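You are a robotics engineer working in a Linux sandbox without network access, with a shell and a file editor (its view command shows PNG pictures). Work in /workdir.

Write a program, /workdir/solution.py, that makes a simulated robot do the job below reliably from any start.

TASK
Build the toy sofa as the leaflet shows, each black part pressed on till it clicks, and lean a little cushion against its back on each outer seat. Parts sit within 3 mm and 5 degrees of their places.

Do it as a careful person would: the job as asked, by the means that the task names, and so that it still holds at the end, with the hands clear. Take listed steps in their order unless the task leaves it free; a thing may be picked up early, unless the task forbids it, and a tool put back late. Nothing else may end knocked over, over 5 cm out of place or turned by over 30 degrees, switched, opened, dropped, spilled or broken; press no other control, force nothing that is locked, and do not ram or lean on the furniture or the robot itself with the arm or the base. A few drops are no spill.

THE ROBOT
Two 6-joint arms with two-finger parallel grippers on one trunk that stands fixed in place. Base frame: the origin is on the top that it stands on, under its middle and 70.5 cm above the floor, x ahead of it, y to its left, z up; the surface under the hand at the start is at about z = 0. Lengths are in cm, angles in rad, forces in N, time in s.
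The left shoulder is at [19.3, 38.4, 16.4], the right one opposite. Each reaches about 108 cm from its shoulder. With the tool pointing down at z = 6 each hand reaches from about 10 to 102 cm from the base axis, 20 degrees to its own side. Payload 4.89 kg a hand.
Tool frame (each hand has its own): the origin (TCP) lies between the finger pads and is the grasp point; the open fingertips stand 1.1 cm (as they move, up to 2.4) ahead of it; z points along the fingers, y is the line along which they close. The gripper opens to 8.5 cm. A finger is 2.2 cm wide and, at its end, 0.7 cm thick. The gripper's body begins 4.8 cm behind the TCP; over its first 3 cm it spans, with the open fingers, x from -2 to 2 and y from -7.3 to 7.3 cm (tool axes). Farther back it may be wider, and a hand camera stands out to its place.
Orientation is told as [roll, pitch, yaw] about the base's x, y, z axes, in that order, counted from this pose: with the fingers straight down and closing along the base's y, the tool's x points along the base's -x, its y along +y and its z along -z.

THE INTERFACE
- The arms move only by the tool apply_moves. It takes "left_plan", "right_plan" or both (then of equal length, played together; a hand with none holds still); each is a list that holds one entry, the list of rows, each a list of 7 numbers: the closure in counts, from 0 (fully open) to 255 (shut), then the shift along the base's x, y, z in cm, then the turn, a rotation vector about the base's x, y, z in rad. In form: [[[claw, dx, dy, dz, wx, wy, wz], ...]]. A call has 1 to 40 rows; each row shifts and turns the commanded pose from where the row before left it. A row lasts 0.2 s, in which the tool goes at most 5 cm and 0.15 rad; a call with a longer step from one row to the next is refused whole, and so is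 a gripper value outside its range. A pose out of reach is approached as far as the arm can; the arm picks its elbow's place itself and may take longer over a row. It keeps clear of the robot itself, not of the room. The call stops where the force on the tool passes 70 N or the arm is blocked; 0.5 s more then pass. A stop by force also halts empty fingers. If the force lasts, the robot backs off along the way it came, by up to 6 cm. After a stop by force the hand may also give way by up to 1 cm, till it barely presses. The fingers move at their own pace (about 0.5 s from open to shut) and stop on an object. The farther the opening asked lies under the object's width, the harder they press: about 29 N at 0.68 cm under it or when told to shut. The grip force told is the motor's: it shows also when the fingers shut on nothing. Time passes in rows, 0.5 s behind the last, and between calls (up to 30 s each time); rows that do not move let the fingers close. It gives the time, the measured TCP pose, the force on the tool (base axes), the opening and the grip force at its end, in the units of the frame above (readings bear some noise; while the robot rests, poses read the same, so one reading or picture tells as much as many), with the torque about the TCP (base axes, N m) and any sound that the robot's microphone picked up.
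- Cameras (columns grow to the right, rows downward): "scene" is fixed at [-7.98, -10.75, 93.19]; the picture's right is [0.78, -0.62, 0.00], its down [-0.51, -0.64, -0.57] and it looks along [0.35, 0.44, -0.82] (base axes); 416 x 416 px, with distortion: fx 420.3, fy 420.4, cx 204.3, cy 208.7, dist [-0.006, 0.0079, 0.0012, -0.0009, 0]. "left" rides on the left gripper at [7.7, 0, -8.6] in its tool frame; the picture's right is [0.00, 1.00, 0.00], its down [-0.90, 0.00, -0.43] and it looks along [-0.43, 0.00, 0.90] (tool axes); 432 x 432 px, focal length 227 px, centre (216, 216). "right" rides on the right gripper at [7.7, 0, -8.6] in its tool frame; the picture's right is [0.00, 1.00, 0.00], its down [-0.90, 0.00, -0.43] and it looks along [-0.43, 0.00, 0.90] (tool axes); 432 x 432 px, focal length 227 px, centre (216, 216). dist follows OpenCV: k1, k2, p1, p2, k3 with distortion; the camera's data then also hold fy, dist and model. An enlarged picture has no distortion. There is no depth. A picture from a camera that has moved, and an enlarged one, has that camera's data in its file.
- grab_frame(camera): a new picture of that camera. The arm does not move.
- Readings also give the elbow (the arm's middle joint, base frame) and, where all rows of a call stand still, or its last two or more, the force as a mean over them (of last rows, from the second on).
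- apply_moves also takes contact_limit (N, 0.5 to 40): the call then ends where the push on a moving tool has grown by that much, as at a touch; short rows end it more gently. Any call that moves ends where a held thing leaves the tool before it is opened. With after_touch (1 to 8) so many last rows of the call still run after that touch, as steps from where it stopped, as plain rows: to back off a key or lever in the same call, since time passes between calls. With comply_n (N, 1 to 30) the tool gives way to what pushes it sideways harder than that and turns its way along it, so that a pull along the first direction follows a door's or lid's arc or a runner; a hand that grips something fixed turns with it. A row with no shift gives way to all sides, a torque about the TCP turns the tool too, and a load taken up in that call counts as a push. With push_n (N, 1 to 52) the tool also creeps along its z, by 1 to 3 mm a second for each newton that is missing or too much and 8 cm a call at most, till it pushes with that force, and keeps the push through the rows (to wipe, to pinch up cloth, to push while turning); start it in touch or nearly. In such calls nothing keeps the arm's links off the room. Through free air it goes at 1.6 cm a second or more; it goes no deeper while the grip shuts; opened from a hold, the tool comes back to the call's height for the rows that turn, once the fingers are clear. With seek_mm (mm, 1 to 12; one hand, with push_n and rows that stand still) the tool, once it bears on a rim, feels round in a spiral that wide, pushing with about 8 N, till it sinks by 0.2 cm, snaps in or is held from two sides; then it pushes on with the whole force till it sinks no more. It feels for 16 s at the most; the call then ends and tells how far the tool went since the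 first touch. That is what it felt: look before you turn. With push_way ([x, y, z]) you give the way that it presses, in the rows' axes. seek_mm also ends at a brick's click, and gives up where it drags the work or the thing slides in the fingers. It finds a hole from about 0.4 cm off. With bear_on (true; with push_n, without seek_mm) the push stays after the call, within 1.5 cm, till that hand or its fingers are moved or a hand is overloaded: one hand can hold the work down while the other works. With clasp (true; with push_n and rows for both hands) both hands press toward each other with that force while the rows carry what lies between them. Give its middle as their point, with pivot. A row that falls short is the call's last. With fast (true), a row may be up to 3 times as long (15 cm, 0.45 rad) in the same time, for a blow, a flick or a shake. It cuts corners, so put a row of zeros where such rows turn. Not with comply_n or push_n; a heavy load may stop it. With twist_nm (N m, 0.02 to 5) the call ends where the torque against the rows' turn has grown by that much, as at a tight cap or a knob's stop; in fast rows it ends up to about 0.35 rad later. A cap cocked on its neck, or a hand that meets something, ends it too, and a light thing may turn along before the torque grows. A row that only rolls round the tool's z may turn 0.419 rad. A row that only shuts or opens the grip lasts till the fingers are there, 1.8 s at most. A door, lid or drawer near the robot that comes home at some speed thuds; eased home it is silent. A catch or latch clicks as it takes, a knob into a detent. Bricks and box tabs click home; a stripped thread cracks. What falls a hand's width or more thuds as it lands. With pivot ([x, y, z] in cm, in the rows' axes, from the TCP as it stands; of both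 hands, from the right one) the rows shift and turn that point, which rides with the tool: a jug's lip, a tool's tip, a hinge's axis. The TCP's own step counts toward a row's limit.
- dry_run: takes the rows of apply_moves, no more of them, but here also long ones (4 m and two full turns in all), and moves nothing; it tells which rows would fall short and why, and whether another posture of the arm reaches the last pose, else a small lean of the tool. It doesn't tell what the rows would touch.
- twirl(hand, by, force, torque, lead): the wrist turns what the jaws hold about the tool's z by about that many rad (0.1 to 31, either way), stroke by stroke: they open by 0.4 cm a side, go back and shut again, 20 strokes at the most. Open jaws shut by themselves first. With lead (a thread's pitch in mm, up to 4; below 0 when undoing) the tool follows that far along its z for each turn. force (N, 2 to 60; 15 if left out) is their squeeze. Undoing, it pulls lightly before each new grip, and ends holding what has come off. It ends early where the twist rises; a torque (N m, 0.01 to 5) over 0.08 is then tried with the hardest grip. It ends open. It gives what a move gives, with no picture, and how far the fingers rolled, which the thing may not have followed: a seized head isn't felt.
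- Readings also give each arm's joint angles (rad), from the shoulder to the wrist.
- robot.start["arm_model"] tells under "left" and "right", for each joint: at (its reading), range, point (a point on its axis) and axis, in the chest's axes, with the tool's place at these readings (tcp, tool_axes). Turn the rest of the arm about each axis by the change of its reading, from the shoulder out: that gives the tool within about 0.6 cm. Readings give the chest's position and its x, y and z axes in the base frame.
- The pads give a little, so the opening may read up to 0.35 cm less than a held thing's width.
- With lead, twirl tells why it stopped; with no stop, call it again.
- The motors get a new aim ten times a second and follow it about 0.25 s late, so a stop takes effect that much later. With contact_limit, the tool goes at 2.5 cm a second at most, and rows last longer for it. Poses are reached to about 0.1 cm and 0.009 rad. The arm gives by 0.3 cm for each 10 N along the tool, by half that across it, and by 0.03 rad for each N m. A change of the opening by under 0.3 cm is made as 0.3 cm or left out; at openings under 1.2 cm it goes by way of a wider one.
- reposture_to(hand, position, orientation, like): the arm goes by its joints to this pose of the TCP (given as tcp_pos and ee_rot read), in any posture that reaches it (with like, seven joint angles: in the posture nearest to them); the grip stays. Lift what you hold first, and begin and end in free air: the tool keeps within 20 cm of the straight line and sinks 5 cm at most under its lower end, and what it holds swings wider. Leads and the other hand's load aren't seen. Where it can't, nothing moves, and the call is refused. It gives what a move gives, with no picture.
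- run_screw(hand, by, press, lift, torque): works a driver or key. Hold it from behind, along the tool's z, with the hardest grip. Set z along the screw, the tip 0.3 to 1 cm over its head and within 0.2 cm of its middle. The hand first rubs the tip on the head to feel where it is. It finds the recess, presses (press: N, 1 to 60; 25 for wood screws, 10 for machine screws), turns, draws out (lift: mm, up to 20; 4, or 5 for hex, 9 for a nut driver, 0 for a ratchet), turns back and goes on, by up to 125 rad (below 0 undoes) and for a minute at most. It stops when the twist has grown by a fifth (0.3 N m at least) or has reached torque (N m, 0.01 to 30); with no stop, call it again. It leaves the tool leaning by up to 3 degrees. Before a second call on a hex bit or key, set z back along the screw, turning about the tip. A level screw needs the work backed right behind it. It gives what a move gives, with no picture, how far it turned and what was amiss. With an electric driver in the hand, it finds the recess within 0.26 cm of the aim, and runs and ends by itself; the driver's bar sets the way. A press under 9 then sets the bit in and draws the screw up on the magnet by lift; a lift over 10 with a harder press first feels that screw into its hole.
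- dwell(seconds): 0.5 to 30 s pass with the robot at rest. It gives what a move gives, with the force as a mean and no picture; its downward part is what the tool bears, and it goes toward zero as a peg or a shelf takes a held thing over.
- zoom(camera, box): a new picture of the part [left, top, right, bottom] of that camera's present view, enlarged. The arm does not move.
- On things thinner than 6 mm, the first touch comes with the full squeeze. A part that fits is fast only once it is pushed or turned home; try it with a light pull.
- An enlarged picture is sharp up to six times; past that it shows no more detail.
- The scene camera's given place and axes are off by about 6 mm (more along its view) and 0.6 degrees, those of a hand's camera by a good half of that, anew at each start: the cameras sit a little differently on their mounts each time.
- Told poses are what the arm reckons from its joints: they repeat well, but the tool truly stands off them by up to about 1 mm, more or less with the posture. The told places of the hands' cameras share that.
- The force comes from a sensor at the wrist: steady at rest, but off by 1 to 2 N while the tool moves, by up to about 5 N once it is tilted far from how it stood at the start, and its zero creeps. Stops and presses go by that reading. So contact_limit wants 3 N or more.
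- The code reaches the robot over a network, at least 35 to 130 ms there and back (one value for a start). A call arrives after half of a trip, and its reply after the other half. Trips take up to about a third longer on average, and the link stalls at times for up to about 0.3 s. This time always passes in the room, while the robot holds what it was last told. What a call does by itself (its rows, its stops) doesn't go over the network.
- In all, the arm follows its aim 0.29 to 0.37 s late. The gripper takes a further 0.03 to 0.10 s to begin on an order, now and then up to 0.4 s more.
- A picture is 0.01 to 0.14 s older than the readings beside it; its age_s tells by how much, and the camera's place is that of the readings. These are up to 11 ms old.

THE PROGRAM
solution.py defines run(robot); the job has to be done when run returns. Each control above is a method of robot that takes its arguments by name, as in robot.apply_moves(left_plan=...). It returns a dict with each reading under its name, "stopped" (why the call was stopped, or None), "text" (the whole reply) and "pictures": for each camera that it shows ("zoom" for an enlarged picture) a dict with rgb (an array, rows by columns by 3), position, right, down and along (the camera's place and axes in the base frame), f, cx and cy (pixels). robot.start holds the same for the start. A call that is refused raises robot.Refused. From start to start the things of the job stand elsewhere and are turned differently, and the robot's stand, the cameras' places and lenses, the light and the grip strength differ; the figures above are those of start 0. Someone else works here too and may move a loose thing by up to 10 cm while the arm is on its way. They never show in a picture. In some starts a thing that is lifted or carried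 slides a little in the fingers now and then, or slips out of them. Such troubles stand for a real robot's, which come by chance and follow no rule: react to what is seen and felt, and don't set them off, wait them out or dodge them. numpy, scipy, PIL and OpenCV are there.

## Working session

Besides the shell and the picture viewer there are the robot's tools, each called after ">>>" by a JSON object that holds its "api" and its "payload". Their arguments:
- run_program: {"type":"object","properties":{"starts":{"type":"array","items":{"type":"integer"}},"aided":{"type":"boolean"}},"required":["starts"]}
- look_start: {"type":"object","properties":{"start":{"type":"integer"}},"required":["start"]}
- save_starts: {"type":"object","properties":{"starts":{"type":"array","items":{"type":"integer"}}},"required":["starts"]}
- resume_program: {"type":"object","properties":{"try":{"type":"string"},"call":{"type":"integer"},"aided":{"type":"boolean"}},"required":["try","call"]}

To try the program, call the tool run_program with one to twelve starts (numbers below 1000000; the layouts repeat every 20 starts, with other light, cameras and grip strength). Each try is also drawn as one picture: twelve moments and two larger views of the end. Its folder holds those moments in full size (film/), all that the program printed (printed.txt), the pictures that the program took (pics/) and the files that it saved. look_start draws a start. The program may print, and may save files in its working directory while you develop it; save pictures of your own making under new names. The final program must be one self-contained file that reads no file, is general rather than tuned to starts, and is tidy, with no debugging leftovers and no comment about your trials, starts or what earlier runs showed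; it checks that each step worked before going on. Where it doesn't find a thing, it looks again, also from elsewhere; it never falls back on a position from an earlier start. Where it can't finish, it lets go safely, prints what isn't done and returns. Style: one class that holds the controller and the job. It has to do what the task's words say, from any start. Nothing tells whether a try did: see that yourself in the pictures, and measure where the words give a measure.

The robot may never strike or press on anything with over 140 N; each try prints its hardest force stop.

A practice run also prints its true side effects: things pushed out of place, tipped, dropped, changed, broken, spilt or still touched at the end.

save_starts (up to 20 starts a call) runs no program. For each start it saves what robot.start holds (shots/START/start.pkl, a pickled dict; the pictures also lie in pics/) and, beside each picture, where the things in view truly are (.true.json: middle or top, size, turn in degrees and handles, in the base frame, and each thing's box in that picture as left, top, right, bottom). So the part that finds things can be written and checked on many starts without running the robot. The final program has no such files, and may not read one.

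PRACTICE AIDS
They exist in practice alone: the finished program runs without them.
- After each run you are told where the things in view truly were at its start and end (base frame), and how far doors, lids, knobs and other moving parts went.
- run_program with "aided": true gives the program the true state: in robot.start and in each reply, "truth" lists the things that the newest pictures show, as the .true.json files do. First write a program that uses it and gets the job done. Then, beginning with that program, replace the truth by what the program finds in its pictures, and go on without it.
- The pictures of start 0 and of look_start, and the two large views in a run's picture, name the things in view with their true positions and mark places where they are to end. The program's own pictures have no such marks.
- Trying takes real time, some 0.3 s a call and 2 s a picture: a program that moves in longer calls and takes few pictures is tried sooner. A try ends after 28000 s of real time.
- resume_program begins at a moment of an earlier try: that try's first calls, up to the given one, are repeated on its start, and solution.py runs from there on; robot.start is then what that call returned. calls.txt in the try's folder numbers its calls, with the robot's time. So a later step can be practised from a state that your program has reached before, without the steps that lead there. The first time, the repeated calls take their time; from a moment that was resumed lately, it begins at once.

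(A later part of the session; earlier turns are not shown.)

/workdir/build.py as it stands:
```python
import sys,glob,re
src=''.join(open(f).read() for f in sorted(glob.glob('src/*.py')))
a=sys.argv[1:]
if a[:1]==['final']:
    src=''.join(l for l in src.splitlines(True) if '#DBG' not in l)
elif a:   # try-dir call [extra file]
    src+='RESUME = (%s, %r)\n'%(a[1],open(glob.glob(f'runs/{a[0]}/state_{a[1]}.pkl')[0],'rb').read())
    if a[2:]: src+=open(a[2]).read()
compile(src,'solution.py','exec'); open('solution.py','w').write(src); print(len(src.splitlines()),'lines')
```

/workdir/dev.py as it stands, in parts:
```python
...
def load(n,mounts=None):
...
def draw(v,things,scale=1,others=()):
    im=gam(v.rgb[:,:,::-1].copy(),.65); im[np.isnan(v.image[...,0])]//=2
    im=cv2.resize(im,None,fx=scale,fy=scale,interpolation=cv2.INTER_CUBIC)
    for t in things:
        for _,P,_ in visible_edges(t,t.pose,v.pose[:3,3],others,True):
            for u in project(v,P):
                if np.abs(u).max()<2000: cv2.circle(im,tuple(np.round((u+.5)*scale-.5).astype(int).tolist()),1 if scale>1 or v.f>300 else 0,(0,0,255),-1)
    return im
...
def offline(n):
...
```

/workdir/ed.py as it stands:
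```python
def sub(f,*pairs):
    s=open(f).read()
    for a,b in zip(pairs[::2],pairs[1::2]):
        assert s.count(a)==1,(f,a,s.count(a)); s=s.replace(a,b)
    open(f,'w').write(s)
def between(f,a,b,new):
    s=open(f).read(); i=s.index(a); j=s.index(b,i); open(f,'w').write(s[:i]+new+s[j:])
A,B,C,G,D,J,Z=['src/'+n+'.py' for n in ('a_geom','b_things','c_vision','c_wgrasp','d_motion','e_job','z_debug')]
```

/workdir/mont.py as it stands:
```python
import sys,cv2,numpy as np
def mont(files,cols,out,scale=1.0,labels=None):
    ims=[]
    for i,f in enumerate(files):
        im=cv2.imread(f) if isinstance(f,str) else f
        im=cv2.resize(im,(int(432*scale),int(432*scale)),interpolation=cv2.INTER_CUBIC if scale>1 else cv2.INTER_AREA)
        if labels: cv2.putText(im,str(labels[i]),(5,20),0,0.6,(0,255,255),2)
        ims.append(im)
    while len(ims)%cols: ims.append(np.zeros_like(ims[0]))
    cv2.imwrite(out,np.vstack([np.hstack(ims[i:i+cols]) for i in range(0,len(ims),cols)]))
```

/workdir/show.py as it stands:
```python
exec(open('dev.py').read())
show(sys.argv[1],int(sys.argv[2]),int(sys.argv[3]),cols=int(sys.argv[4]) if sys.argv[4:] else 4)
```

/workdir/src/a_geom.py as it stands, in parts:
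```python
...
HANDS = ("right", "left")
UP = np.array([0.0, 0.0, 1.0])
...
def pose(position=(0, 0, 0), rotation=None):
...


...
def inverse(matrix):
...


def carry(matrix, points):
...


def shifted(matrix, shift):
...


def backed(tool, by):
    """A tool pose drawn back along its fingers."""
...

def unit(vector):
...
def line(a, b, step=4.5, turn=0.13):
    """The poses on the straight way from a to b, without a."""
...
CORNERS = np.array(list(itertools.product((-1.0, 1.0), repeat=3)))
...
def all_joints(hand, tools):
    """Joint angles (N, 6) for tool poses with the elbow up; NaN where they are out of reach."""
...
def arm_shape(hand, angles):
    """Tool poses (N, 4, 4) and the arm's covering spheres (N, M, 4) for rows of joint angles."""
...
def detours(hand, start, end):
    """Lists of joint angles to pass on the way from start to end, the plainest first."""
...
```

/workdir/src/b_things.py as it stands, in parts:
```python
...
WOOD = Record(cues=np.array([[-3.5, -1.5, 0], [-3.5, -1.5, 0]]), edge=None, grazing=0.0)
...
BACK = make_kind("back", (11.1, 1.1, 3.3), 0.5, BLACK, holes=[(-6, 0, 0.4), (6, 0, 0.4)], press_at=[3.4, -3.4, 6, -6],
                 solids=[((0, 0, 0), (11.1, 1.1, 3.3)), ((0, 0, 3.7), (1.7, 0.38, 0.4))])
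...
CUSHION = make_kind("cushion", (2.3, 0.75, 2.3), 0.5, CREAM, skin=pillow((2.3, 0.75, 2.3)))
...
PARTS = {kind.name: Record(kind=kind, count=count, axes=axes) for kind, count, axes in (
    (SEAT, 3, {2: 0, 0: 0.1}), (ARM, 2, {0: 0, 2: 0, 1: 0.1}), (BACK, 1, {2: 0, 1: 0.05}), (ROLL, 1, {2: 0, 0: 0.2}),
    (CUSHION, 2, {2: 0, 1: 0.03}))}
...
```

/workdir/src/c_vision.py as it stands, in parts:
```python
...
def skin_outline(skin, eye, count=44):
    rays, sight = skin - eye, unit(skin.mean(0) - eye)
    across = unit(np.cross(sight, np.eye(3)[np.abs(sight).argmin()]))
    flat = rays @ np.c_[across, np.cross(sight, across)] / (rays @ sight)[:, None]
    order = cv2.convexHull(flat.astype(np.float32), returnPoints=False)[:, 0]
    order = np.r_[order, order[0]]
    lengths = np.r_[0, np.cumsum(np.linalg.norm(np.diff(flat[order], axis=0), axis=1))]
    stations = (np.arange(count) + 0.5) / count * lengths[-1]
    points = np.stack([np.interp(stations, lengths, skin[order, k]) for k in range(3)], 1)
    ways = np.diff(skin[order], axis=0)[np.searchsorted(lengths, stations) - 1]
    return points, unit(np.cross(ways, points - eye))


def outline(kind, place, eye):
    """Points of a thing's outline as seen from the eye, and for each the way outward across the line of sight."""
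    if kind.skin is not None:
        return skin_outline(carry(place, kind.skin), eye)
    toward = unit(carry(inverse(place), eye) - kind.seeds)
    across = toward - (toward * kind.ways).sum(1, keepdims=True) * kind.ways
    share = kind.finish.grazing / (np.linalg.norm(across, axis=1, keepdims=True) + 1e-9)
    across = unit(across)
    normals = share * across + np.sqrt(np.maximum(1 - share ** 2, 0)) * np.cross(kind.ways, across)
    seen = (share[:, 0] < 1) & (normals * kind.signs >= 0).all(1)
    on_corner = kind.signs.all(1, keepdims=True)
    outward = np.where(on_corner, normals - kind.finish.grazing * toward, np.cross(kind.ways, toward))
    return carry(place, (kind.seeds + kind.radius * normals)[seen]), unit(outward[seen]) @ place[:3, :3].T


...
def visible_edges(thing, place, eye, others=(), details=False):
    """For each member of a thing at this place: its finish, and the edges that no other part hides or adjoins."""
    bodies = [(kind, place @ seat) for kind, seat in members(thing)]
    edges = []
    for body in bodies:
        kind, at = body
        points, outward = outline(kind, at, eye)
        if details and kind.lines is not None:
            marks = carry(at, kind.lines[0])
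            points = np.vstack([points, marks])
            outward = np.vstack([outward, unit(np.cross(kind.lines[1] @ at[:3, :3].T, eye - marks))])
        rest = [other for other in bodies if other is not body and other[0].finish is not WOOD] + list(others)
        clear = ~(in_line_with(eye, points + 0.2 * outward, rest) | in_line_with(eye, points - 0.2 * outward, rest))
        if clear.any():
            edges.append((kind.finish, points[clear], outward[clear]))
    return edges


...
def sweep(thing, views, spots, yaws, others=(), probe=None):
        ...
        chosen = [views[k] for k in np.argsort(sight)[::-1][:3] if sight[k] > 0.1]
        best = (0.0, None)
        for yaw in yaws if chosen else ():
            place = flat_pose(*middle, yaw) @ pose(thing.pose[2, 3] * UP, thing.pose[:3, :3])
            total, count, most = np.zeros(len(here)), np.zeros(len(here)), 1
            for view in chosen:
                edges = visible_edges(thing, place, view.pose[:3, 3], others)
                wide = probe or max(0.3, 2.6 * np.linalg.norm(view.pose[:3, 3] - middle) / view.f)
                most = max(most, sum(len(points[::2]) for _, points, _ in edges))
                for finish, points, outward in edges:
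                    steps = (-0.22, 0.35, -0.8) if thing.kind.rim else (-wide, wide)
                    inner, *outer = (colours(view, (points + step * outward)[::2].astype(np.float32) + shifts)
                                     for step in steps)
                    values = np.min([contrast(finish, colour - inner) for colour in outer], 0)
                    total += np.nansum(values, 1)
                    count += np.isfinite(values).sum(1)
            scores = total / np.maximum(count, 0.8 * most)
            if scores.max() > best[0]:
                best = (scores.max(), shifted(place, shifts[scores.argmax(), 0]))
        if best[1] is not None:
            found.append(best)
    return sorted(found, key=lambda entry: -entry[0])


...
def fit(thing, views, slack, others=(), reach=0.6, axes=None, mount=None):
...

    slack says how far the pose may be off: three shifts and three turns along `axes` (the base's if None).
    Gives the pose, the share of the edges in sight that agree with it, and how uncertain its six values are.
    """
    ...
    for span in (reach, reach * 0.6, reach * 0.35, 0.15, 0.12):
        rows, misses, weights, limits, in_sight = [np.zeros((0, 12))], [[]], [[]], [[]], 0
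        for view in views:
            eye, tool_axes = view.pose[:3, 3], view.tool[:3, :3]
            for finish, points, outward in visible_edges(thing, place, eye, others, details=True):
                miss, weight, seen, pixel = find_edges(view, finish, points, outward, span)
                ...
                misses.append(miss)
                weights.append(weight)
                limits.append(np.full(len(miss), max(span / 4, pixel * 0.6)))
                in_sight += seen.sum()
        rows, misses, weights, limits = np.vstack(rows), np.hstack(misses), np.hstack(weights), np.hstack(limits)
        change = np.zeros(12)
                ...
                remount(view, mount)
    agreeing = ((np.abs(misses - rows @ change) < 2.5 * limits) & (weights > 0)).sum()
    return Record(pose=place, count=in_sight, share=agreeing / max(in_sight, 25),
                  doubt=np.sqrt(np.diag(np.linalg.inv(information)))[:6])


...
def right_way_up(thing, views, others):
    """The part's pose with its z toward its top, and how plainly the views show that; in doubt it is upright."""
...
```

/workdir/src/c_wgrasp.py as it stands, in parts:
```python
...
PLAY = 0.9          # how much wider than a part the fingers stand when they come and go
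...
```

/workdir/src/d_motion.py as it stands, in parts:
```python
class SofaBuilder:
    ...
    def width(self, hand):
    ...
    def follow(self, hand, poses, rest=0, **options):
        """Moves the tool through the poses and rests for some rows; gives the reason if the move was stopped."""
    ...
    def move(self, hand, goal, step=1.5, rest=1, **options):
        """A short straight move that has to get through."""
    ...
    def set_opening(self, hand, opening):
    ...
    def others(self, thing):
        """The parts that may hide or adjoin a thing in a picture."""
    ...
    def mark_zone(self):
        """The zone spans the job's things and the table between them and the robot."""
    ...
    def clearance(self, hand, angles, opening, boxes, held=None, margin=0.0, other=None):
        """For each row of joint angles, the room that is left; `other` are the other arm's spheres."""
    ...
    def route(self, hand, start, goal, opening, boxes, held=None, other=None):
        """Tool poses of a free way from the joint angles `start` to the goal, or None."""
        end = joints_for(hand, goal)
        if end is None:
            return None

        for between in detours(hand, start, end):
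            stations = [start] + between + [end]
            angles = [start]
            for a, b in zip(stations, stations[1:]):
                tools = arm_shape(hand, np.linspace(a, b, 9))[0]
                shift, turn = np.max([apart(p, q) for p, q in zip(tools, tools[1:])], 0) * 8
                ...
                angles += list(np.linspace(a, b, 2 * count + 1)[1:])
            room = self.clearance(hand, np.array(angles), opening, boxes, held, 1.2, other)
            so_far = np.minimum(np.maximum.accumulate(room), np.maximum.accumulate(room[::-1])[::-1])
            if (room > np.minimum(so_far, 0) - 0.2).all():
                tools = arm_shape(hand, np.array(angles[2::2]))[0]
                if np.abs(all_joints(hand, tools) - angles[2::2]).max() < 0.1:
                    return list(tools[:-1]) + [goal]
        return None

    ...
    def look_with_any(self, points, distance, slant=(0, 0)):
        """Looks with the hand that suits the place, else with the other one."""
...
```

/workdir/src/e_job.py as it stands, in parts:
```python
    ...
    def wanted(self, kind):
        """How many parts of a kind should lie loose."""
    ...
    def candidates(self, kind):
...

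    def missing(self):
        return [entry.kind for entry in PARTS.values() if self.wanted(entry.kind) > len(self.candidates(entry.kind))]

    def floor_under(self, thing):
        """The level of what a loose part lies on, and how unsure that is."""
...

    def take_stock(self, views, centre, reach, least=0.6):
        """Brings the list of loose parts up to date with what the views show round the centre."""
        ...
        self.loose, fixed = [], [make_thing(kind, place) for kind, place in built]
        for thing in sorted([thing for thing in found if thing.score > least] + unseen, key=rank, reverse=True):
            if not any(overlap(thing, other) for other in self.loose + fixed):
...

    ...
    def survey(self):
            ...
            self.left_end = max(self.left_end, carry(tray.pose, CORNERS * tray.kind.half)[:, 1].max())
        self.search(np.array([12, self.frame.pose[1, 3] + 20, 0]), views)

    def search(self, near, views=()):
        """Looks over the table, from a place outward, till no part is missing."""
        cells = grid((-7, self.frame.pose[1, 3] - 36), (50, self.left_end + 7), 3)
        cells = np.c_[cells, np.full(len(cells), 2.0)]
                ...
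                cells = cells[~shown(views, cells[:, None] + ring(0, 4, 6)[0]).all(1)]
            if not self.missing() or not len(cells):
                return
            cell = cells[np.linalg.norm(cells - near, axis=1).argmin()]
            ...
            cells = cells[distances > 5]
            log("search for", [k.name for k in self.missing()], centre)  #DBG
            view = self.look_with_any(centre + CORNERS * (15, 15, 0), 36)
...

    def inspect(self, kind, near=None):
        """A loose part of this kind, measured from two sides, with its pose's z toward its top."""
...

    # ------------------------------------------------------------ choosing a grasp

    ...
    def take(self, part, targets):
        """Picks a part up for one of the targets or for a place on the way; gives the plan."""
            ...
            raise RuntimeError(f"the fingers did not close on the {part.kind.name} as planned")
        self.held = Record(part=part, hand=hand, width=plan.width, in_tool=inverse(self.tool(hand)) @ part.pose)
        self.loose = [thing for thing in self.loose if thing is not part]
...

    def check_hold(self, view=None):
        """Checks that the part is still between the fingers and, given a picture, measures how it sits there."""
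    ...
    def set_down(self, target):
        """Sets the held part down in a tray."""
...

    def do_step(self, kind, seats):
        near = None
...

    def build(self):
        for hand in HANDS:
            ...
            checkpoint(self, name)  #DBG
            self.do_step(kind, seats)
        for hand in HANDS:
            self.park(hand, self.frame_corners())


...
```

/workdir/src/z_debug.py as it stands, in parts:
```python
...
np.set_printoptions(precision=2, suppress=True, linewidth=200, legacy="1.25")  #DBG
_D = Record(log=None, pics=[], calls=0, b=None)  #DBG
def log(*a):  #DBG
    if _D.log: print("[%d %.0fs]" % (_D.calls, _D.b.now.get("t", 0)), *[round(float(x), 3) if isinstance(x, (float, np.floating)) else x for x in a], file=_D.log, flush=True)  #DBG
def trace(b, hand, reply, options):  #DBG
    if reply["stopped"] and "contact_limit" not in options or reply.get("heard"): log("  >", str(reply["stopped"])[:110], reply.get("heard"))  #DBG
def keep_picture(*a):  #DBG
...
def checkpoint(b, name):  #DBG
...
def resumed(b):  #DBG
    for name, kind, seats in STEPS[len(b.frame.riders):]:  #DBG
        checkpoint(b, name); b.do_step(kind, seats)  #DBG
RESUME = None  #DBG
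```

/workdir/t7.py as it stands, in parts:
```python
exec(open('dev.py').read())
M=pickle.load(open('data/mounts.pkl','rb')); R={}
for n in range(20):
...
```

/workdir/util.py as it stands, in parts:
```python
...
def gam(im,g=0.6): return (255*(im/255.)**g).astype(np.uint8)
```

```bash
cd /workdir; python3 - <<'E'
exec(open('ed.py').read())
sub(C,'''    return points, unit(np.cross(ways, points - eye))
''','''    return points, unit(np.cross(ways, points - eye)), np.ones(count)
''','''    """Points of a thing's outline as seen from the eye, and for each the way outward across the line of sight."""
''','''    """Points of a thing's outline as seen from the eye, and for each the way outward and how much it counts."""
''','''    return carry(place, (kind.seeds + kind.radius * normals)[seen]), unit(outward[seen]) @ place[:3, :3].T
''','''    worth = np.where((toward * kind.signs).max(1) < 2 * kind.finish.grazing, 0.2, 1.0)
    return carry(place, (kind.seeds + kind.radius * normals)[seen]), unit(outward[seen]) @ place[:3, :3].T, worth[seen]
''','''        points, outward = outline(kind, at, eye)
''','''        points, outward, worth = outline(kind, at, eye)
''','''            points = np.vstack([points, marks])
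''','''            points, worth = np.vstack([points, marks]), np.r_[worth, np.ones(len(marks))]
''','points[clear], outward[clear]))','points[clear], outward[clear], worth[clear]))',
'sum(len(points[::2]) for _, points, _ in edges))','sum(worth[::2].sum() for *_, worth in edges))',
'for finish, points, outward in edges:','for finish, points, outward, worth in edges:',
'''                    total += np.nansum(values, 1)
                    count += np.isfinite(values).sum(1)
''','''                    total += np.nan_to_num(values) @ worth[::2]
                    count += np.isfinite(values) @ worth[::2]
''','''rows, misses, weights, limits, in_sight = [np.zeros((0, 12))], [[]], [[]], [[]], 0''','''rows, misses, weights, limits, in_sight = [np.zeros((0, 12))], [[]], [[]], [[]], [[]]''',
'for finish, points, outward in visible_edges(thing, place, eye, others, details=True):','for finish, points, outward, worth in visible_edges(thing, place, eye, others, details=True):',
'weights.append(weight)','weights.append(weight * worth)','in_sight += seen.sum()','in_sight.append(seen * worth)',
'''    agreeing = ((np.abs(misses - rows @ change) < 2.5 * limits) & (weights > 0)).sum()
    return Record(pose=place, count=in_sight, share=agreeing / max(in_sight, 25),
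''','''    agreeing, in_sight = (np.abs(misses - rows @ change) < 2.5 * limits) & (weights > 0), np.hstack(in_sight)
    return Record(pose=place, count=in_sight.sum(), share=in_sight @ agreeing / max(in_sight.sum(), 20),
''')
E
sed -i 's/for _,P,_ in visible_edges/for _,P,*_ in visible_edges/' dev.py
cat > t10.py <<'E'
exec(open('dev.py').read())
mounts=pickle.load(open('data/mounts.pkl','rb')); _D.log=None
def report(b,T,region=None):
    out=[]; used=[]
    for t in T:
        if t.kind.finish is WOOD or (region is not None and np.abs(t.pose[:2,3]-region).max()>2): continue
        c=[x for x in b.loose if np.linalg.norm(x.pose[:2,3]-t.pose[:2,3])<1.2 and x.kind is t.kind]
        if not c: out.append('MISS-%s(%.0f,%.0f)'%(t.kind.name[:2],*t.pose[:2,3])); continue
        used.append(c[0]); out.append('%s%.2f/%.2f'%(t.kind.name[:2],c[0].score,np.linalg.norm(c[0].pose[:3,3]-t.pose[:3,3])))
    out+=['FALSE-%s(%.0f,%.0f)%.2f'%(x.kind.name[:2],*x.pose[:2,3],x.score) for x in b.loose if not any(x is u for u in used) and (region is None or np.abs(x.pose[:2,3]-region).max()<2)]
    return out
for n in map(int,sys.argv[1:]):
    V,T=load(n,mounts[n]); b=offline(n); trays=b.trays; b.trays=[]; b.loose=[]; S=[v for v in V if v.tag=='survey']
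    for off,reach in ((-22,(20,15)),(29,(22,21))):
        b.take_stock(S,np.array([31 if off<0 else 22,b.frame.pose[1,3]+off,1.]),np.array(reach)+4)
    print(n,'S',*report(b,T),flush=True); b.trays=trays; o=[]
    for t in T:
        if t.kind.finish is WOOD: continue
        vs=[v for v in V if v.tag!='survey' and np.linalg.norm(np.array(v.tag[1][:2])-t.pose[:2,3])<.5]
        vs.sort(key=lambda v:-unit(v.pose[:3,3]-t.pose[:3,3])[2])
        if not vs: continue
        b.loose=[]; b.take_stock(vs[:1],t.pose[:3,3],np.array([6,6]),.5); o+=report(b,T,t.pose[:2,3])
    print(n,'C',*o,flush=True)
E
export OMP_NUM_THREADS=1 OPENBLAS_NUM_THREADS=1; (timeout 550 python3 t10.py 0 1 2 3 4 5 6 7 8 9 > v/o1.txt 2>&1 &  timeout 550 python3 t10.py 10 11 12 13 14 15 16 17 18 19 > v/o2.txt 2>&1; wait); cat v/o1.txt v/o2.txt
```

```text
0 S cu0.88/0.04 cu0.87/0.06 se0.89/0.06 se0.92/0.05 se0.87/0.06 ar0.86/0.53 ar0.83/0.51 ba0.89/0.04 he0.98/0.02
0 C cu0.90/0.02 cu0.94/0.06 se0.91/0.07 se0.93/0.08 se0.88/0.04 ar0.99/0.13 ar0.99/0.13 ba1.00/0.14 he0.95/0.11 FALSE-se(23,56)0.54
1 S cu0.87/0.14 cu0.85/0.16 se0.87/0.14 se0.87/0.19 se0.81/0.12 ar0.81/0.20 ar0.76/0.13 ba0.79/0.31 he0.74/0.17
1 C cu0.95/0.07 cu0.92/0.13 se0.89/0.02 se0.88/0.05 se0.87/0.06 ar0.98/0.35 ar0.79/0.52 ba0.95/0.41 he0.84/0.37
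2 S cu0.86/0.04 cu0.77/0.57 se0.95/0.06 se0.93/0.20 se0.86/0.08 ar0.90/0.25 ar0.86/0.03 ba0.95/0.20 he0.97/0.11
2 C cu0.93/0.02 cu1.00/0.11 se0.91/0.05 se0.85/0.10 se0.91/0.08 ar0.88/0.27 ar0.81/0.28 ba0.93/0.06 he0.85/0.15
3 S cu0.89/0.19 MISS-cu(43,-25) se0.78/0.14 se0.89/0.10 se0.71/0.07 ba0.79/0.07 he0.80/0.10 ar0.83/0.55 ar0.85/0.59
3 C cu0.97/0.09 cu0.96/0.04 se0.83/0.03 se0.92/0.17 se0.86/0.17 ba0.87/0.40 he0.76/0.58 ar0.91/0.21 ar0.69/0.37
4 S cu0.87/0.10 cu0.87/0.11 se0.79/0.08 se0.86/0.21 se0.79/0.13 ar0.84/0.20 ar0.75/0.03 ba0.90/0.17 he0.87/0.16
4 C cu0.96/0.10 cu0.92/0.09 se0.92/0.16 se0.95/0.11 se0.90/0.04 ar0.97/0.04 ar0.90/0.34 ba0.96/0.15 he0.97/0.21
5 S cu0.91/0.21 cu0.91/0.23 se0.91/0.15 se0.96/0.13 se0.95/0.11 ar0.79/0.47 ar0.84/0.55 ba0.92/0.11 he0.97/0.15
5 C cu0.94/0.15 cu0.91/0.16 se0.93/0.13 se0.94/0.13 se0.81/0.26 ar0.93/0.12 ar0.96/0.19 ba0.97/0.07 he0.90/0.11
6 S cu0.83/0.13 MISS-cu(48,-26) se0.71/0.03 se0.76/0.22 se0.77/0.06 ar0.94/0.10 ba0.88/0.16 ar0.83/0.09 he0.97/0.05
6 C cu0.88/0.11 cu0.93/0.10 se0.70/0.12 se0.97/0.09 se0.94/0.08 ar1.00/0.11 ba0.97/0.22 ar0.90/0.13 he0.95/0.16
7 S cu0.88/0.13 cu0.87/0.22 se0.90/0.07 se0.91/0.09 se0.91/0.07 ar0.64/0.17 ar0.81/0.53 ba0.79/0.01 he0.75/0.29
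7 C cu0.92/0.38 cu0.88/0.16 se0.67/0.18 se0.68/0.18 se0.59/0.40 ar0.93/0.01 ar0.97/0.08 ba0.98/0.24 he0.92/0.02
8 S cu0.88/0.03 cu0.62/1.09 MISS-se(18,-24) se0.87/0.25 se0.79/0.11 ar0.69/0.64 ar0.69/0.70 ba0.77/0.13 he0.76/0.32 FALSE-ar(18,-24)0.65
8 C cu0.82/0.11 cu0.85/0.08 se0.93/0.07 se0.92/0.06 se0.91/0.09 ar0.88/0.77 ar0.89/0.87 ba0.93/0.79 MISS-he(22,29)
9 S cu0.86/0.16 cu0.85/0.13 se0.75/0.36 se0.91/0.11 se0.85/0.14 ar0.81/0.07 ar0.95/0.06 ba0.94/0.07 he0.98/0.06
9 C cu0.93/0.08 cu0.88/0.06 se0.72/0.55 se0.88/0.17 se0.95/0.05 ar0.89/0.18 ar0.96/0.19 ba0.94/0.07 he0.94/0.17
10 S cu0.92/0.12 cu0.84/0.25 se0.76/0.14 se0.86/0.14 se0.73/0.17 ar0.93/0.04 MISS-ar(12,26) ba0.93/0.04 he0.90/0.12 FALSE-he(12,26)0.87
10 C cu0.92/0.14 cu0.91/0.17 se0.87/0.09 se0.95/0.15 se0.92/0.13 ar0.93/0.14 ar0.92/0.06 ba0.94/0.26 he0.97/0.10
11 S cu0.86/0.09 cu0.90/0.14 se0.85/0.09 se0.96/0.05 se0.88/0.06 ar0.93/0.16 ar0.84/0.50 ba0.93/0.07 he0.94/0.08
11 C cu0.90/0.11 cu0.75/0.08 se0.80/0.10 se0.86/0.16 se0.96/0.08 ar0.96/0.27 ar0.88/0.30 ba0.92/0.21 he0.99/0.32
12 S cu0.84/0.07 cu0.81/0.08 se0.89/0.06 se0.95/0.08 se0.89/0.09 MISS-ar(23,69) ar0.74/0.50 ba0.84/0.14 he0.81/0.30
12 C cu0.96/0.09 cu0.92/0.03 se0.94/0.04 se0.96/0.12 se0.91/0.07 ar0.81/0.27 ar0.79/0.15 ba0.98/0.18 he0.82/0.12
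13 S cu0.87/0.07 cu0.87/0.25 se0.81/0.10 se0.91/0.05 se0.88/0.06 ar0.92/0.07 ar0.85/0.14 ba0.88/0.13 he0.93/0.13
13 C cu0.76/0.10 cu0.88/0.08 se0.93/0.16 se0.90/0.07 se0.94/0.17 ar0.96/0.24 ar0.86/0.24 ba0.99/0.22 he0.98/0.18
14 S cu0.91/0.08 cu0.87/0.07 se0.91/0.02 se0.89/0.09 se0.89/0.07 ar0.74/0.60 ar0.82/0.51 ba0.72/0.31 he0.76/0.28
14 C cu0.76/0.24 cu0.85/0.23 se0.94/0.14 se0.95/0.22 se0.90/0.21 ar0.92/0.08 ar1.00/0.05 ba0.89/0.08 he0.93/0.11
15 S cu0.89/0.08 MISS-cu(42,-25) se0.93/0.14 se0.78/0.18 ar0.90/0.11 ar0.89/0.09 ba0.86/0.12 he0.87/0.13 se0.88/0.12
15 C cu0.94/0.13 cu0.85/0.09 se0.90/0.18 se0.91/0.10 ar1.00/0.13 ar0.95/0.34 ba0.91/0.34 he0.83/0.36 se0.89/0.11
16 S cu0.82/0.19 cu0.86/0.23 se0.83/0.08 se0.90/0.13 se0.88/0.07 ar0.72/0.57 ar0.80/0.26 ba0.81/0.25 he0.77/0.27
16 C cu0.89/0.16 cu0.85/0.04 se0.92/0.07 se0.89/0.21 se0.96/0.10 ar0.84/0.39 ar0.83/0.31 ba0.95/0.18 he0.89/0.36
17 S cu0.90/0.02 cu0.85/0.02 se0.89/0.20 se0.85/0.14 se0.87/0.16 ar0.77/0.59 ar0.94/0.12 ba0.80/0.07 he0.90/0.13
17 C cu0.92/0.42 cu0.89/0.40 se1.00/0.38 se1.00/0.38 se0.94/0.25 ar0.95/0.18 ar0.98/0.06 ba0.95/0.16 he0.99/0.11
18 S cu0.80/0.17 cu0.81/0.20 se0.74/0.43 se0.92/0.06 se0.82/0.06 ar0.90/0.02 ar0.89/0.54 ba0.85/0.09 he0.91/0.03
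18 C cu0.95/0.07 cu0.82/0.04 se0.82/0.06 se0.81/0.08 se0.86/0.04 ar1.00/0.13 ar1.00/0.11 ba0.91/0.18 he0.92/0.20
19 S cu0.85/0.12 cu0.77/0.45 se0.91/0.15 MISS-se(26,-19) se0.87/0.20 ar0.87/0.23 ar0.82/0.53 ba0.81/0.19 he0.81/0.11 FALSE-ar(26,-18)0.61
19 C cu0.97/0.05 cu0.94/0.11 se0.95/0.05 se0.88/0.05 se0.96/0.17 ar0.72/0.29 ar0.99/0.15 ba0.93/0.39 he0.92/0.18
```

```bash
cd /workdir; python3 - <<'E'
exec(open('ed.py').read())
between(J,'    def inspect(self','    # ------------------------------------------------------------ choosing a grasp','''    def find_top(self, part, views):
        """Turns a part's pose so that its z points to its top, looking from the sides if need be."""
        level = [axis for axis in np.argsort(part.kind.half) if abs(part.pose[2, axis]) < 0.7]
        across = part.pose[:2, 2 if 2 in level else level[0]]
        plain = not part.kind.holes or part.kind is BACK and 2 not in level
        part.pose, proof = right_way_up(part, views, self.others(part))
        for side in (0.6, -0.6):
            if proof < 0.5 and not plain:
                view = self.look_with_any(carry(part.pose, CORNERS * (part.kind.half + 2)), 24, side * across)
                views = views + ([view] if view is not None else [])
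                part.pose, proof = right_way_up(part, views, self.others(part))
        log("inspected", part.kind.name, part.pose[:3, 3], "top", part.pose[:3, 2], "x", part.pose[:3, 0], "proof", proof, "score", part.score)  #DBG

    def inspect(self, kind, near=None):
        """A loose part of this kind, measured from close by; the one next to a place if that is given."""
        for slant in ((0, 0), (0, 0), (0.2, 0.1), (-0.2, -0.1), (0, 0.2)):
            if len(self.candidates(kind)) < (1 if near is None else self.wanted(kind)):
                self.search(self.frame.pose[:3, 3] if near is None else near, [kind])
            choices = self.candidates(kind)[:self.wanted(kind)]
            if not choices:
                break
            guess = choices[0] if near is None else min(choices, key=lambda thing: np.linalg.norm(thing.pose[:3, 3] - near))
            near = guess.pose[:3, 3]
            view = self.look_with_any(carry(guess.pose, CORNERS * (kind.half + 3)), 22 + kind.half.max(), slant)
            self.loose = [thing for thing in self.loose if thing is not guess]
            if view is None:
                continue
            self.take_stock([view], near, np.array([6, 6]))
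            for part in self.candidates(kind):
                if np.linalg.norm(part.pose[:3, 3] - near) < 2:
                    self.mark_zone()
                    self.find_top(part, [view])
                    return part
        raise RuntimeError(f"no loose {kind.name} was found")

''')
sub(J,'def take_stock(self, views, centre, reach, least=0.6):','def take_stock(self, views, centre, reach):','thing.score > least]','thing.score > 0.58]',
'''    def missing(self):
        return [entry.kind for entry in PARTS.values() if self.wanted(entry.kind) > len(self.candidates(entry.kind))]

''','',
'''    def search(self, near, views=()):
        """Looks over the table, from a place outward, till no part is missing."""
''','''    def search(self, near, kinds, views=()):
        """Looks over the table, from a place outward, till no part of these kinds is missing."""
''','''            if not self.missing() or not len(cells):
''','''            if not len(cells) or all(len(self.candidates(kind)) >= self.wanted(kind) for kind in kinds):
''','log("search for", [k.name for k in self.missing()], centre)','log("search for", [k.name for k in kinds if len(self.candidates(k)) < self.wanted(k)], centre)',
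'self.search(np.array([12, self.frame.pose[1, 3] + 20, 0]), views)','self.search(np.array([12, self.frame.pose[1, 3] + 20, 0]), [entry.kind for entry in PARTS.values()], views)',
'width=plan.width, in_tool=inverse(self.tool(hand)) @ part.pose)','''width=self.width(hand), origin=part.pose,
                           in_tool=inverse(self.tool(hand)) @ part.pose)''')
between(J,'    def do_step(self','    def build(self','''    def withdraw(self, hand):
        """Draws an empty hand back from whatever it is close to."""
        if self.tool(hand)[2, 3] < 16:
            self.set_opening(hand, self.width(hand) + PLAY / 2 * (self.now[hand + "_finger_force"] > 5))
            self.follow(hand, line(self.tool(hand), backed(self.tool(hand), 4.0), 1.0), rest=1, contact_limit=20)

    def free_hands(self):
        """After a mishap: puts a held part back, draws the hands back, and gives where the part should be."""
        held, near = self.held, None
        if held:
            try:
                self.check_hold()
                self.move(held.hand, shifted(self.tool(held.hand), 2.5 * UP), step=1.0)
                self.set_down(held.origin)
            except (RuntimeError, self.robot.Refused):
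                tool = self.tool(held.hand)
                if self.width(held.hand) > held.width - 0.6:
                    self.follow(held.hand, line(tool, shifted(tool, -tool[2, 3] * UP), 0.5), contact_limit=4)
                held.part.pose, self.held = self.tool(held.hand) @ held.in_tool, None
            near = held.part.pose[:3, 3] * (1, 1, 0)
        for hand in HANDS:
            self.withdraw(hand)
        return near

    def do_step(self, kind, seats):
        """Takes a part to one of its seats, by way of a tray if it has to be turned; whether that worked."""
        near = None
        for _ in range(9):
            try:
                part = self.inspect(kind, near)
                near = part.pose[:3, 3]
                targets = [self.frame.pose @ seat for seat in seats]
                plan = self.take(part, targets)
                for seat, target in zip(seats, targets):
                    if target is plan.target:
                        (self.lean_on if kind is CUSHION else self.push_on)(seat)
                        return True
                self.set_down(plan.target)
                near = plan.target[:3, 3]
            except (RuntimeError, self.robot.Refused) as mishap:
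                print(f"Mishap: {mishap}.")
                log("MISHAP", str(mishap)[:200])  #DBG
                if _D.strict: raise  #DBG
                place = self.free_hands()
                near = near if place is None else place
        return False

''')
sub(D,'''            so_far = np.minimum(''','''            tools = arm_shape(hand, np.array(angles))[0]
            beside = np.linalg.norm(tools[:, None, :2, 3] - tools[[0, -1], :2, 3], axis=2)
            if (tools[:, 2, 3] < np.minimum((tools[[0, -1], 2, 3] + beside).min(1) - 3, level)).any():
                continue
            room = self.clearance(hand, np.array(angles), opening, boxes, held, 1.2, other)
            so_far = np.minimum(''','''            room = self.clearance(hand, np.array(angles), opening, boxes, held, 1.2, other)
            tools = arm''','''            tools = arm''','''                tools = arm_shape(hand, np.array(angles[2::2]))[0]
                if np.abs(all_joints(hand, tools) - angles[2::2]).max() < 0.1:
                    return list(tools[:-1]) + [goal]
''','''                if np.abs(all_joints(hand, tools) - angles)[2:].max() < 0.1:
                    return list(tools[2:-1:2]) + [goal]
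''','''        for between in detours(hand, start, end):
''','''        level = max([at[2, 3] + np.abs(at[2, :3]) @ half for at, half in boxes] + [8]) + (6 if held else 3.5)
        for between in detours(hand, start, end):
''','''"""Tool poses of a free way from the joint angles `start` to the goal, or None."""''','''"""Tool poses of a free way from the joint angles `start` to the goal, or None.

        Since things may have been moved, the way soon climbs to a level above them all.
        """''')
sub(Z,'calls=0, b=None)','calls=0, b=None, strict=False)','checkpoint(b, name); b.do_step(kind, seats)','checkpoint(b, name); assert b.do_step(kind, seats)',
'''def trace(b, hand, reply, options):  #DBG
''','''def trace(b, hand, reply, options):  #DBG
''')
sub(J,'            self.do_step(kind, seats)\n','            if not self.do_step(kind, seats):\n                break\n')
E
cat > x2.py <<'E'
_D.strict=True
E
python3 build.py 011_start4 197 x2.py
```

```text
1590 lines
```

>>> {"api": "resume_program", "payload": {"try": "011_start4", "call": 197}}

```text
start 4: the program ran to its end; ended at 468 s after 50 calls; force stops 0; side effects: dsofa back is still touched; curtain is still touched; picture: runs/012_start4/film.png
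truly, at the start (base frame, cm): toy sofa frame middle [37.0, -1.6, 1.8], turned -151.0 degrees; toy cushion middle [47.1, -17.4, 2.8], turned -89.0 degrees; toy cushion middle [47.2, -24.8, 2.8], turned -89.0 degrees; toy sofa seat middle [23.1, -22.8, 1.5], turned -85.0 degrees; toy sofa seat middle [31.8, -19.9, 1.5], turned -88.0 degrees; toy sofa seat middle [40.5, -22.6, 1.5], turned -91.0 degrees; toy sofa arm middle [22.3, 29.5, 1.6], turned 178.0 degrees; toy sofa arm middle [26.7, 16.9, 2.8], turned -87.0 degrees; toy sofa back middle [33.2, 27.1, 4.2], turned -77.0 degrees; toy head roll middle [27.9, 24.1, 1.7], turned -5.0 degrees; yellow stacking ring middle [50.0, -37.5, 6.1], turned -90.0 degrees; grey plush raccoon middle [71.9, 27.6, 9.0]; green and orange spiky ball middle [57.9, 31.9, 5.9], turned 11.0 degrees; toy sofa leaflet middle [65.2, -7.8, 13.3], turned -90.0 degrees; orange stacking ring middle [50.0, -37.5, 4.3], turned -90.0 degrees; teal fish ball middle [47.8, 33.4, 5.2], turned -90.0 degrees
truly, at the end (base frame, cm): toy sofa frame middle [36.8, -1.3, 1.8], turned -152.0 degrees; toy cushion middle [47.1, -17.4, 2.8], turned -89.0 degrees; toy cushion middle [47.2, -24.8, 2.8], turned -89.0 degrees; toy sofa seat middle [36.5, -0.8, 3.4], turned -63.0 degrees; toy sofa seat middle [41.7, 1.9, 3.4], turned -62.0 degrees; toy sofa seat middle [31.4, -3.5, 3.4], turned -62.0 degrees; toy sofa arm middle [27.5, -5.0, 4.7], turned -152.0 degrees; toy sofa arm middle [45.1, 4.2, 4.7], turned -152.0 degrees; toy sofa back middle [41.9, -10.1, 41.9], turned 120.0 degrees; curtain middle [53.2, 59.4, 68.1], its own corners [[80.0, 63.4, 0.9], [30.2, 49.4, 0.9], [34.0, 50.4, 165.5], [79.3, 63.5, 165.5]], 2% lying open; toy sofa leaflet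 middle [65.2, -7.8, 13.3], turned -90.0 degrees
truly, parts that move: top grey drawer slides from 0 (shut) to 296 (open) mm: 0 at the start, 0 to 0 on the way, 0 at the end; middle grey drawer slides from 0 (shut) to 296 (open) mm: 0 at the start, 0 to 0 on the way, 0 at the end; left birch drawer slides from 0 (shut) to 304 (open) mm: 0 at the start, 0 to 0 on the way, 0 at the end
Mishap: the frame does not show where it was.
 = self.bring(seat)
  File "solution.py", line 1419, in bring
    self.measure_frame(hand, like=self.frame.pose @ seat @ inverse(self.held.in_tool))
    ~~~~~~~~~~~~~~~~~~^^^^^^^^^^^^^^^^^^^^^^^^^^^^^^^^^^^^^^^^^^^^^^^^^^^^^^^^^^^^^^^^
  File "solution.py", line 1124, in measure_frame
    raise RuntimeError("the frame does not show where it was")
RuntimeError: the frame does not show where it was
```

```bash
cd /workdir; cat runs/012*/log.txt | cut -c1-200
```

```text
[197 367s] ===== right arm
[200 371s] stock [26.57 16.92] he2(27.8,24.1,1.7)0.98 ar2(26.7,17.0,2.8)0.93 ba2(33.1,27.2,3.8)0.78 cu2(47.3,-17.3,2.8)0.87 cu2(47.3,-24.7,2.8)0.85
[200 371s] inspected arm [26.72 16.96  2.8 ] top [ 0. -0.  1.] x [ 0.05 -1.   -0.  ] proof 1.0 score 0.93
[202 375s] plan right cost 1.496 width 2.2 grasp [0.   0.   2.47] [ 0. -0. -1.] tilts 0.0 0.0 to [45.2   4.37  4.7 ]
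[203 375s] hover 55.0 1.0 [ 0.01  0.02 -0.01] 0.191
[206 380s] gripped 2.2 38.3 [0.1, 0.8, -0.1] [-0.01  0.07  0.02]
[210 386s] check frame 296.0 0.94 [-0.14  0.1  -0.01] 1.298 [0.03 0.02 0.  ]
[213 388s] in hand 10.8 [0.25, 0.45] [0.06 0.   0.14] [-0.06 -0.34  0.07] [0.2  0.06 0.22 0.02 0.25 0.02] 2.2
[214 388s] check frame 145.8 0.92 [0.1  0.09 0.01] 0.151 [0.05 0.03 0.  ]
[216 392s] lowered [0.02 0.01 1.08] [0.3, 0.4, -0.1] stopped in row 8 (right hand): the force on the tool changed by as much as was asked; the commanded pose now lies on the row's line, as far along a
[217 398s]   > stopped in row 4 (right hand): it sank and bears again, or is held from two sides; the commanded pose is now t snap
[217 398s] seek t: 398.1
left_tcp_pos: [29.35, 28.57, 53.4]
left_ee_rot: [0.002, 0.003, -0.522]
left_wrist_force: [-0.9, 0.6, -0.1]
left_mean force: [-0.61, 0.72, -0.14]
left_wrist_torque: [-0.07, -0.14, -0.01]
left_grip_width: 0.0
left_finger_force: 31.5
left_joint angles: [0.005, -0.447, 0.0, 1.393, 0.946, 1.574,
[219 402s] ===== back
[224 413s] stock [33.1  27.15] ba2(33.3,27.1,3.8)1.00 cu2(47.3,-17.3,2.8)0.87 he2(28.0,24.0,1.7)0.87 cu2(47.3,-24.7,2.8)0.85
[224 413s] inspected back [33.26 27.09  3.8 ] top [0. 0. 1.] x [ 0.22 -0.98  0.  ] proof 0.0 score 0.995
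[226 417s] plan right cost 1.676 width 2.2 grasp [-0.    0.    2.07] [ 0.  0. -1.] tilts 0.0 0.0 to [38.62 -4.32  5.7 ]
[227 417s] hover 73.4 0.995 [ 0.01  0.04 -0.  ] 0.254
[230 423s] gripped 2.2 40.0 [-0.2, -1.0, -0.6] [0.06 0.01 0.09]
[234 430s] check frame 16.0 0.65 [-0.02 -0.12  0.  ] 0.268 [0.21 0.24 0.02]
[237 434s] place frame [0.46, 0.33] [0.64, 0.42, 0.39, 0.24]
[240 450s] check frame 16.0 0.6 [-0.03  0.02  0.  ] 0.11 [0.16 0.25 0.03]
[243 455s] place frame [0.39, 0.26] [0.56, 0.35, 0.48, 0.36]
[246 467s] place frame [0.34, 0.3] [0.52, 0.31, 0.39, 0.27]
[246 467s] MISHAP the frame does not show where it was
[246 467s] Traceback (most recent call last):
  File "solution.py", line 1579, in debug_run
    resumed(b)  #DBG
    ~~~~~~~^^^
  File "solution.py", line 1587, in resumed
    checkpoint(b, name); assert b.do_step(kind, seats)  #DBG
                                ~~~~~~~~~^^^^^^^^^^^^^
  File "solution.py", line 1516, in do_step
    (self.lean_on if kind is CUSHION else self.push_on)(seat)
    ~~~~~~~~~~~~~~~~~~~~~~~~~~~~~~~~~~~~~~~~~~~~~~~~~~~^^^^^^
  File "solution.py", line 1458, in push_on
    target = self.bring(seat)
  File "solution.py", line 1419, in bring
    self.measure_frame(hand, like=self.frame.pose @ seat @ inverse(self.held.in_tool))
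    ~~~~~~~~~~~~~~~~~~^^^^^^^^^^^^^^^^^^^^^^^^^^^^^^^^^^^^^^^^^^^^^^^^^^^^^^^^^^^^^^^^
  File "solution.py", line 1124, in measure_frame
    raise RuntimeError("the frame does not show where it was")
RuntimeError: the frame does not show where it was

[246 467s] end; cpu 41.219 pics 12
```

```bash
cd /workdir; python3 show.py 012_start4 203 246; cat > t9.py <<'E'
exec(open('dev.py').read())
import json
im=cv2.imread(sorted(glob.glob('runs/012_start4/film/*'))[-1]); cv2.imwrite('v/b.png',gam(cv2.resize(im[:,120:520],None,fx=2,fy=2,interpolation=cv2.INTER_CUBIC),.6))
for n in range(20):
    b=offline(n); c=None
    for f in glob.glob(f'shots/{n}/pics/*.true.json'):
        d=json.load(open(f)); d=d if isinstance(d,list) else d.get('things',d)
        for t in d:
            if 'curtain' in t['name']: c=t
    print(n,round(b.left_end,1),b.frame.pose[:2,3],c and {k:v for k,v in c.items() if 'corner' in k})
E
python3 t9.py
```

```text
0 76.0 [30.6 30.7] None
1 42.5 [24.3 -1.2] None
2 44.4 [29.5  2.4] None
3 45.3 [30.8 -0.3] None
4 42 [37.  -1.6] None
5 48.2 [31.8  6.9] None
6 42.9 [36.8  2.7] None
7 86.3 [32.1 42.7] None
8 43.3 [27.4  0.4] None
9 48.2 [31.9  5.8] None
10 42 [26.4  3. ] None
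11 51.0 [35.4  2.6] None
12 65.7 [35.7 26.4] None
13 47.0 [34.9  5.7] None
14 90.2 [34.2 42.4] None
15 42 [27.4 -3.9] None
16 47.4 [29.   1.4] None
17 84.5 [24.8 39.9] None
18 45.1 [36.4  5.5] None
19 42 [32.7 -1.7] None
```

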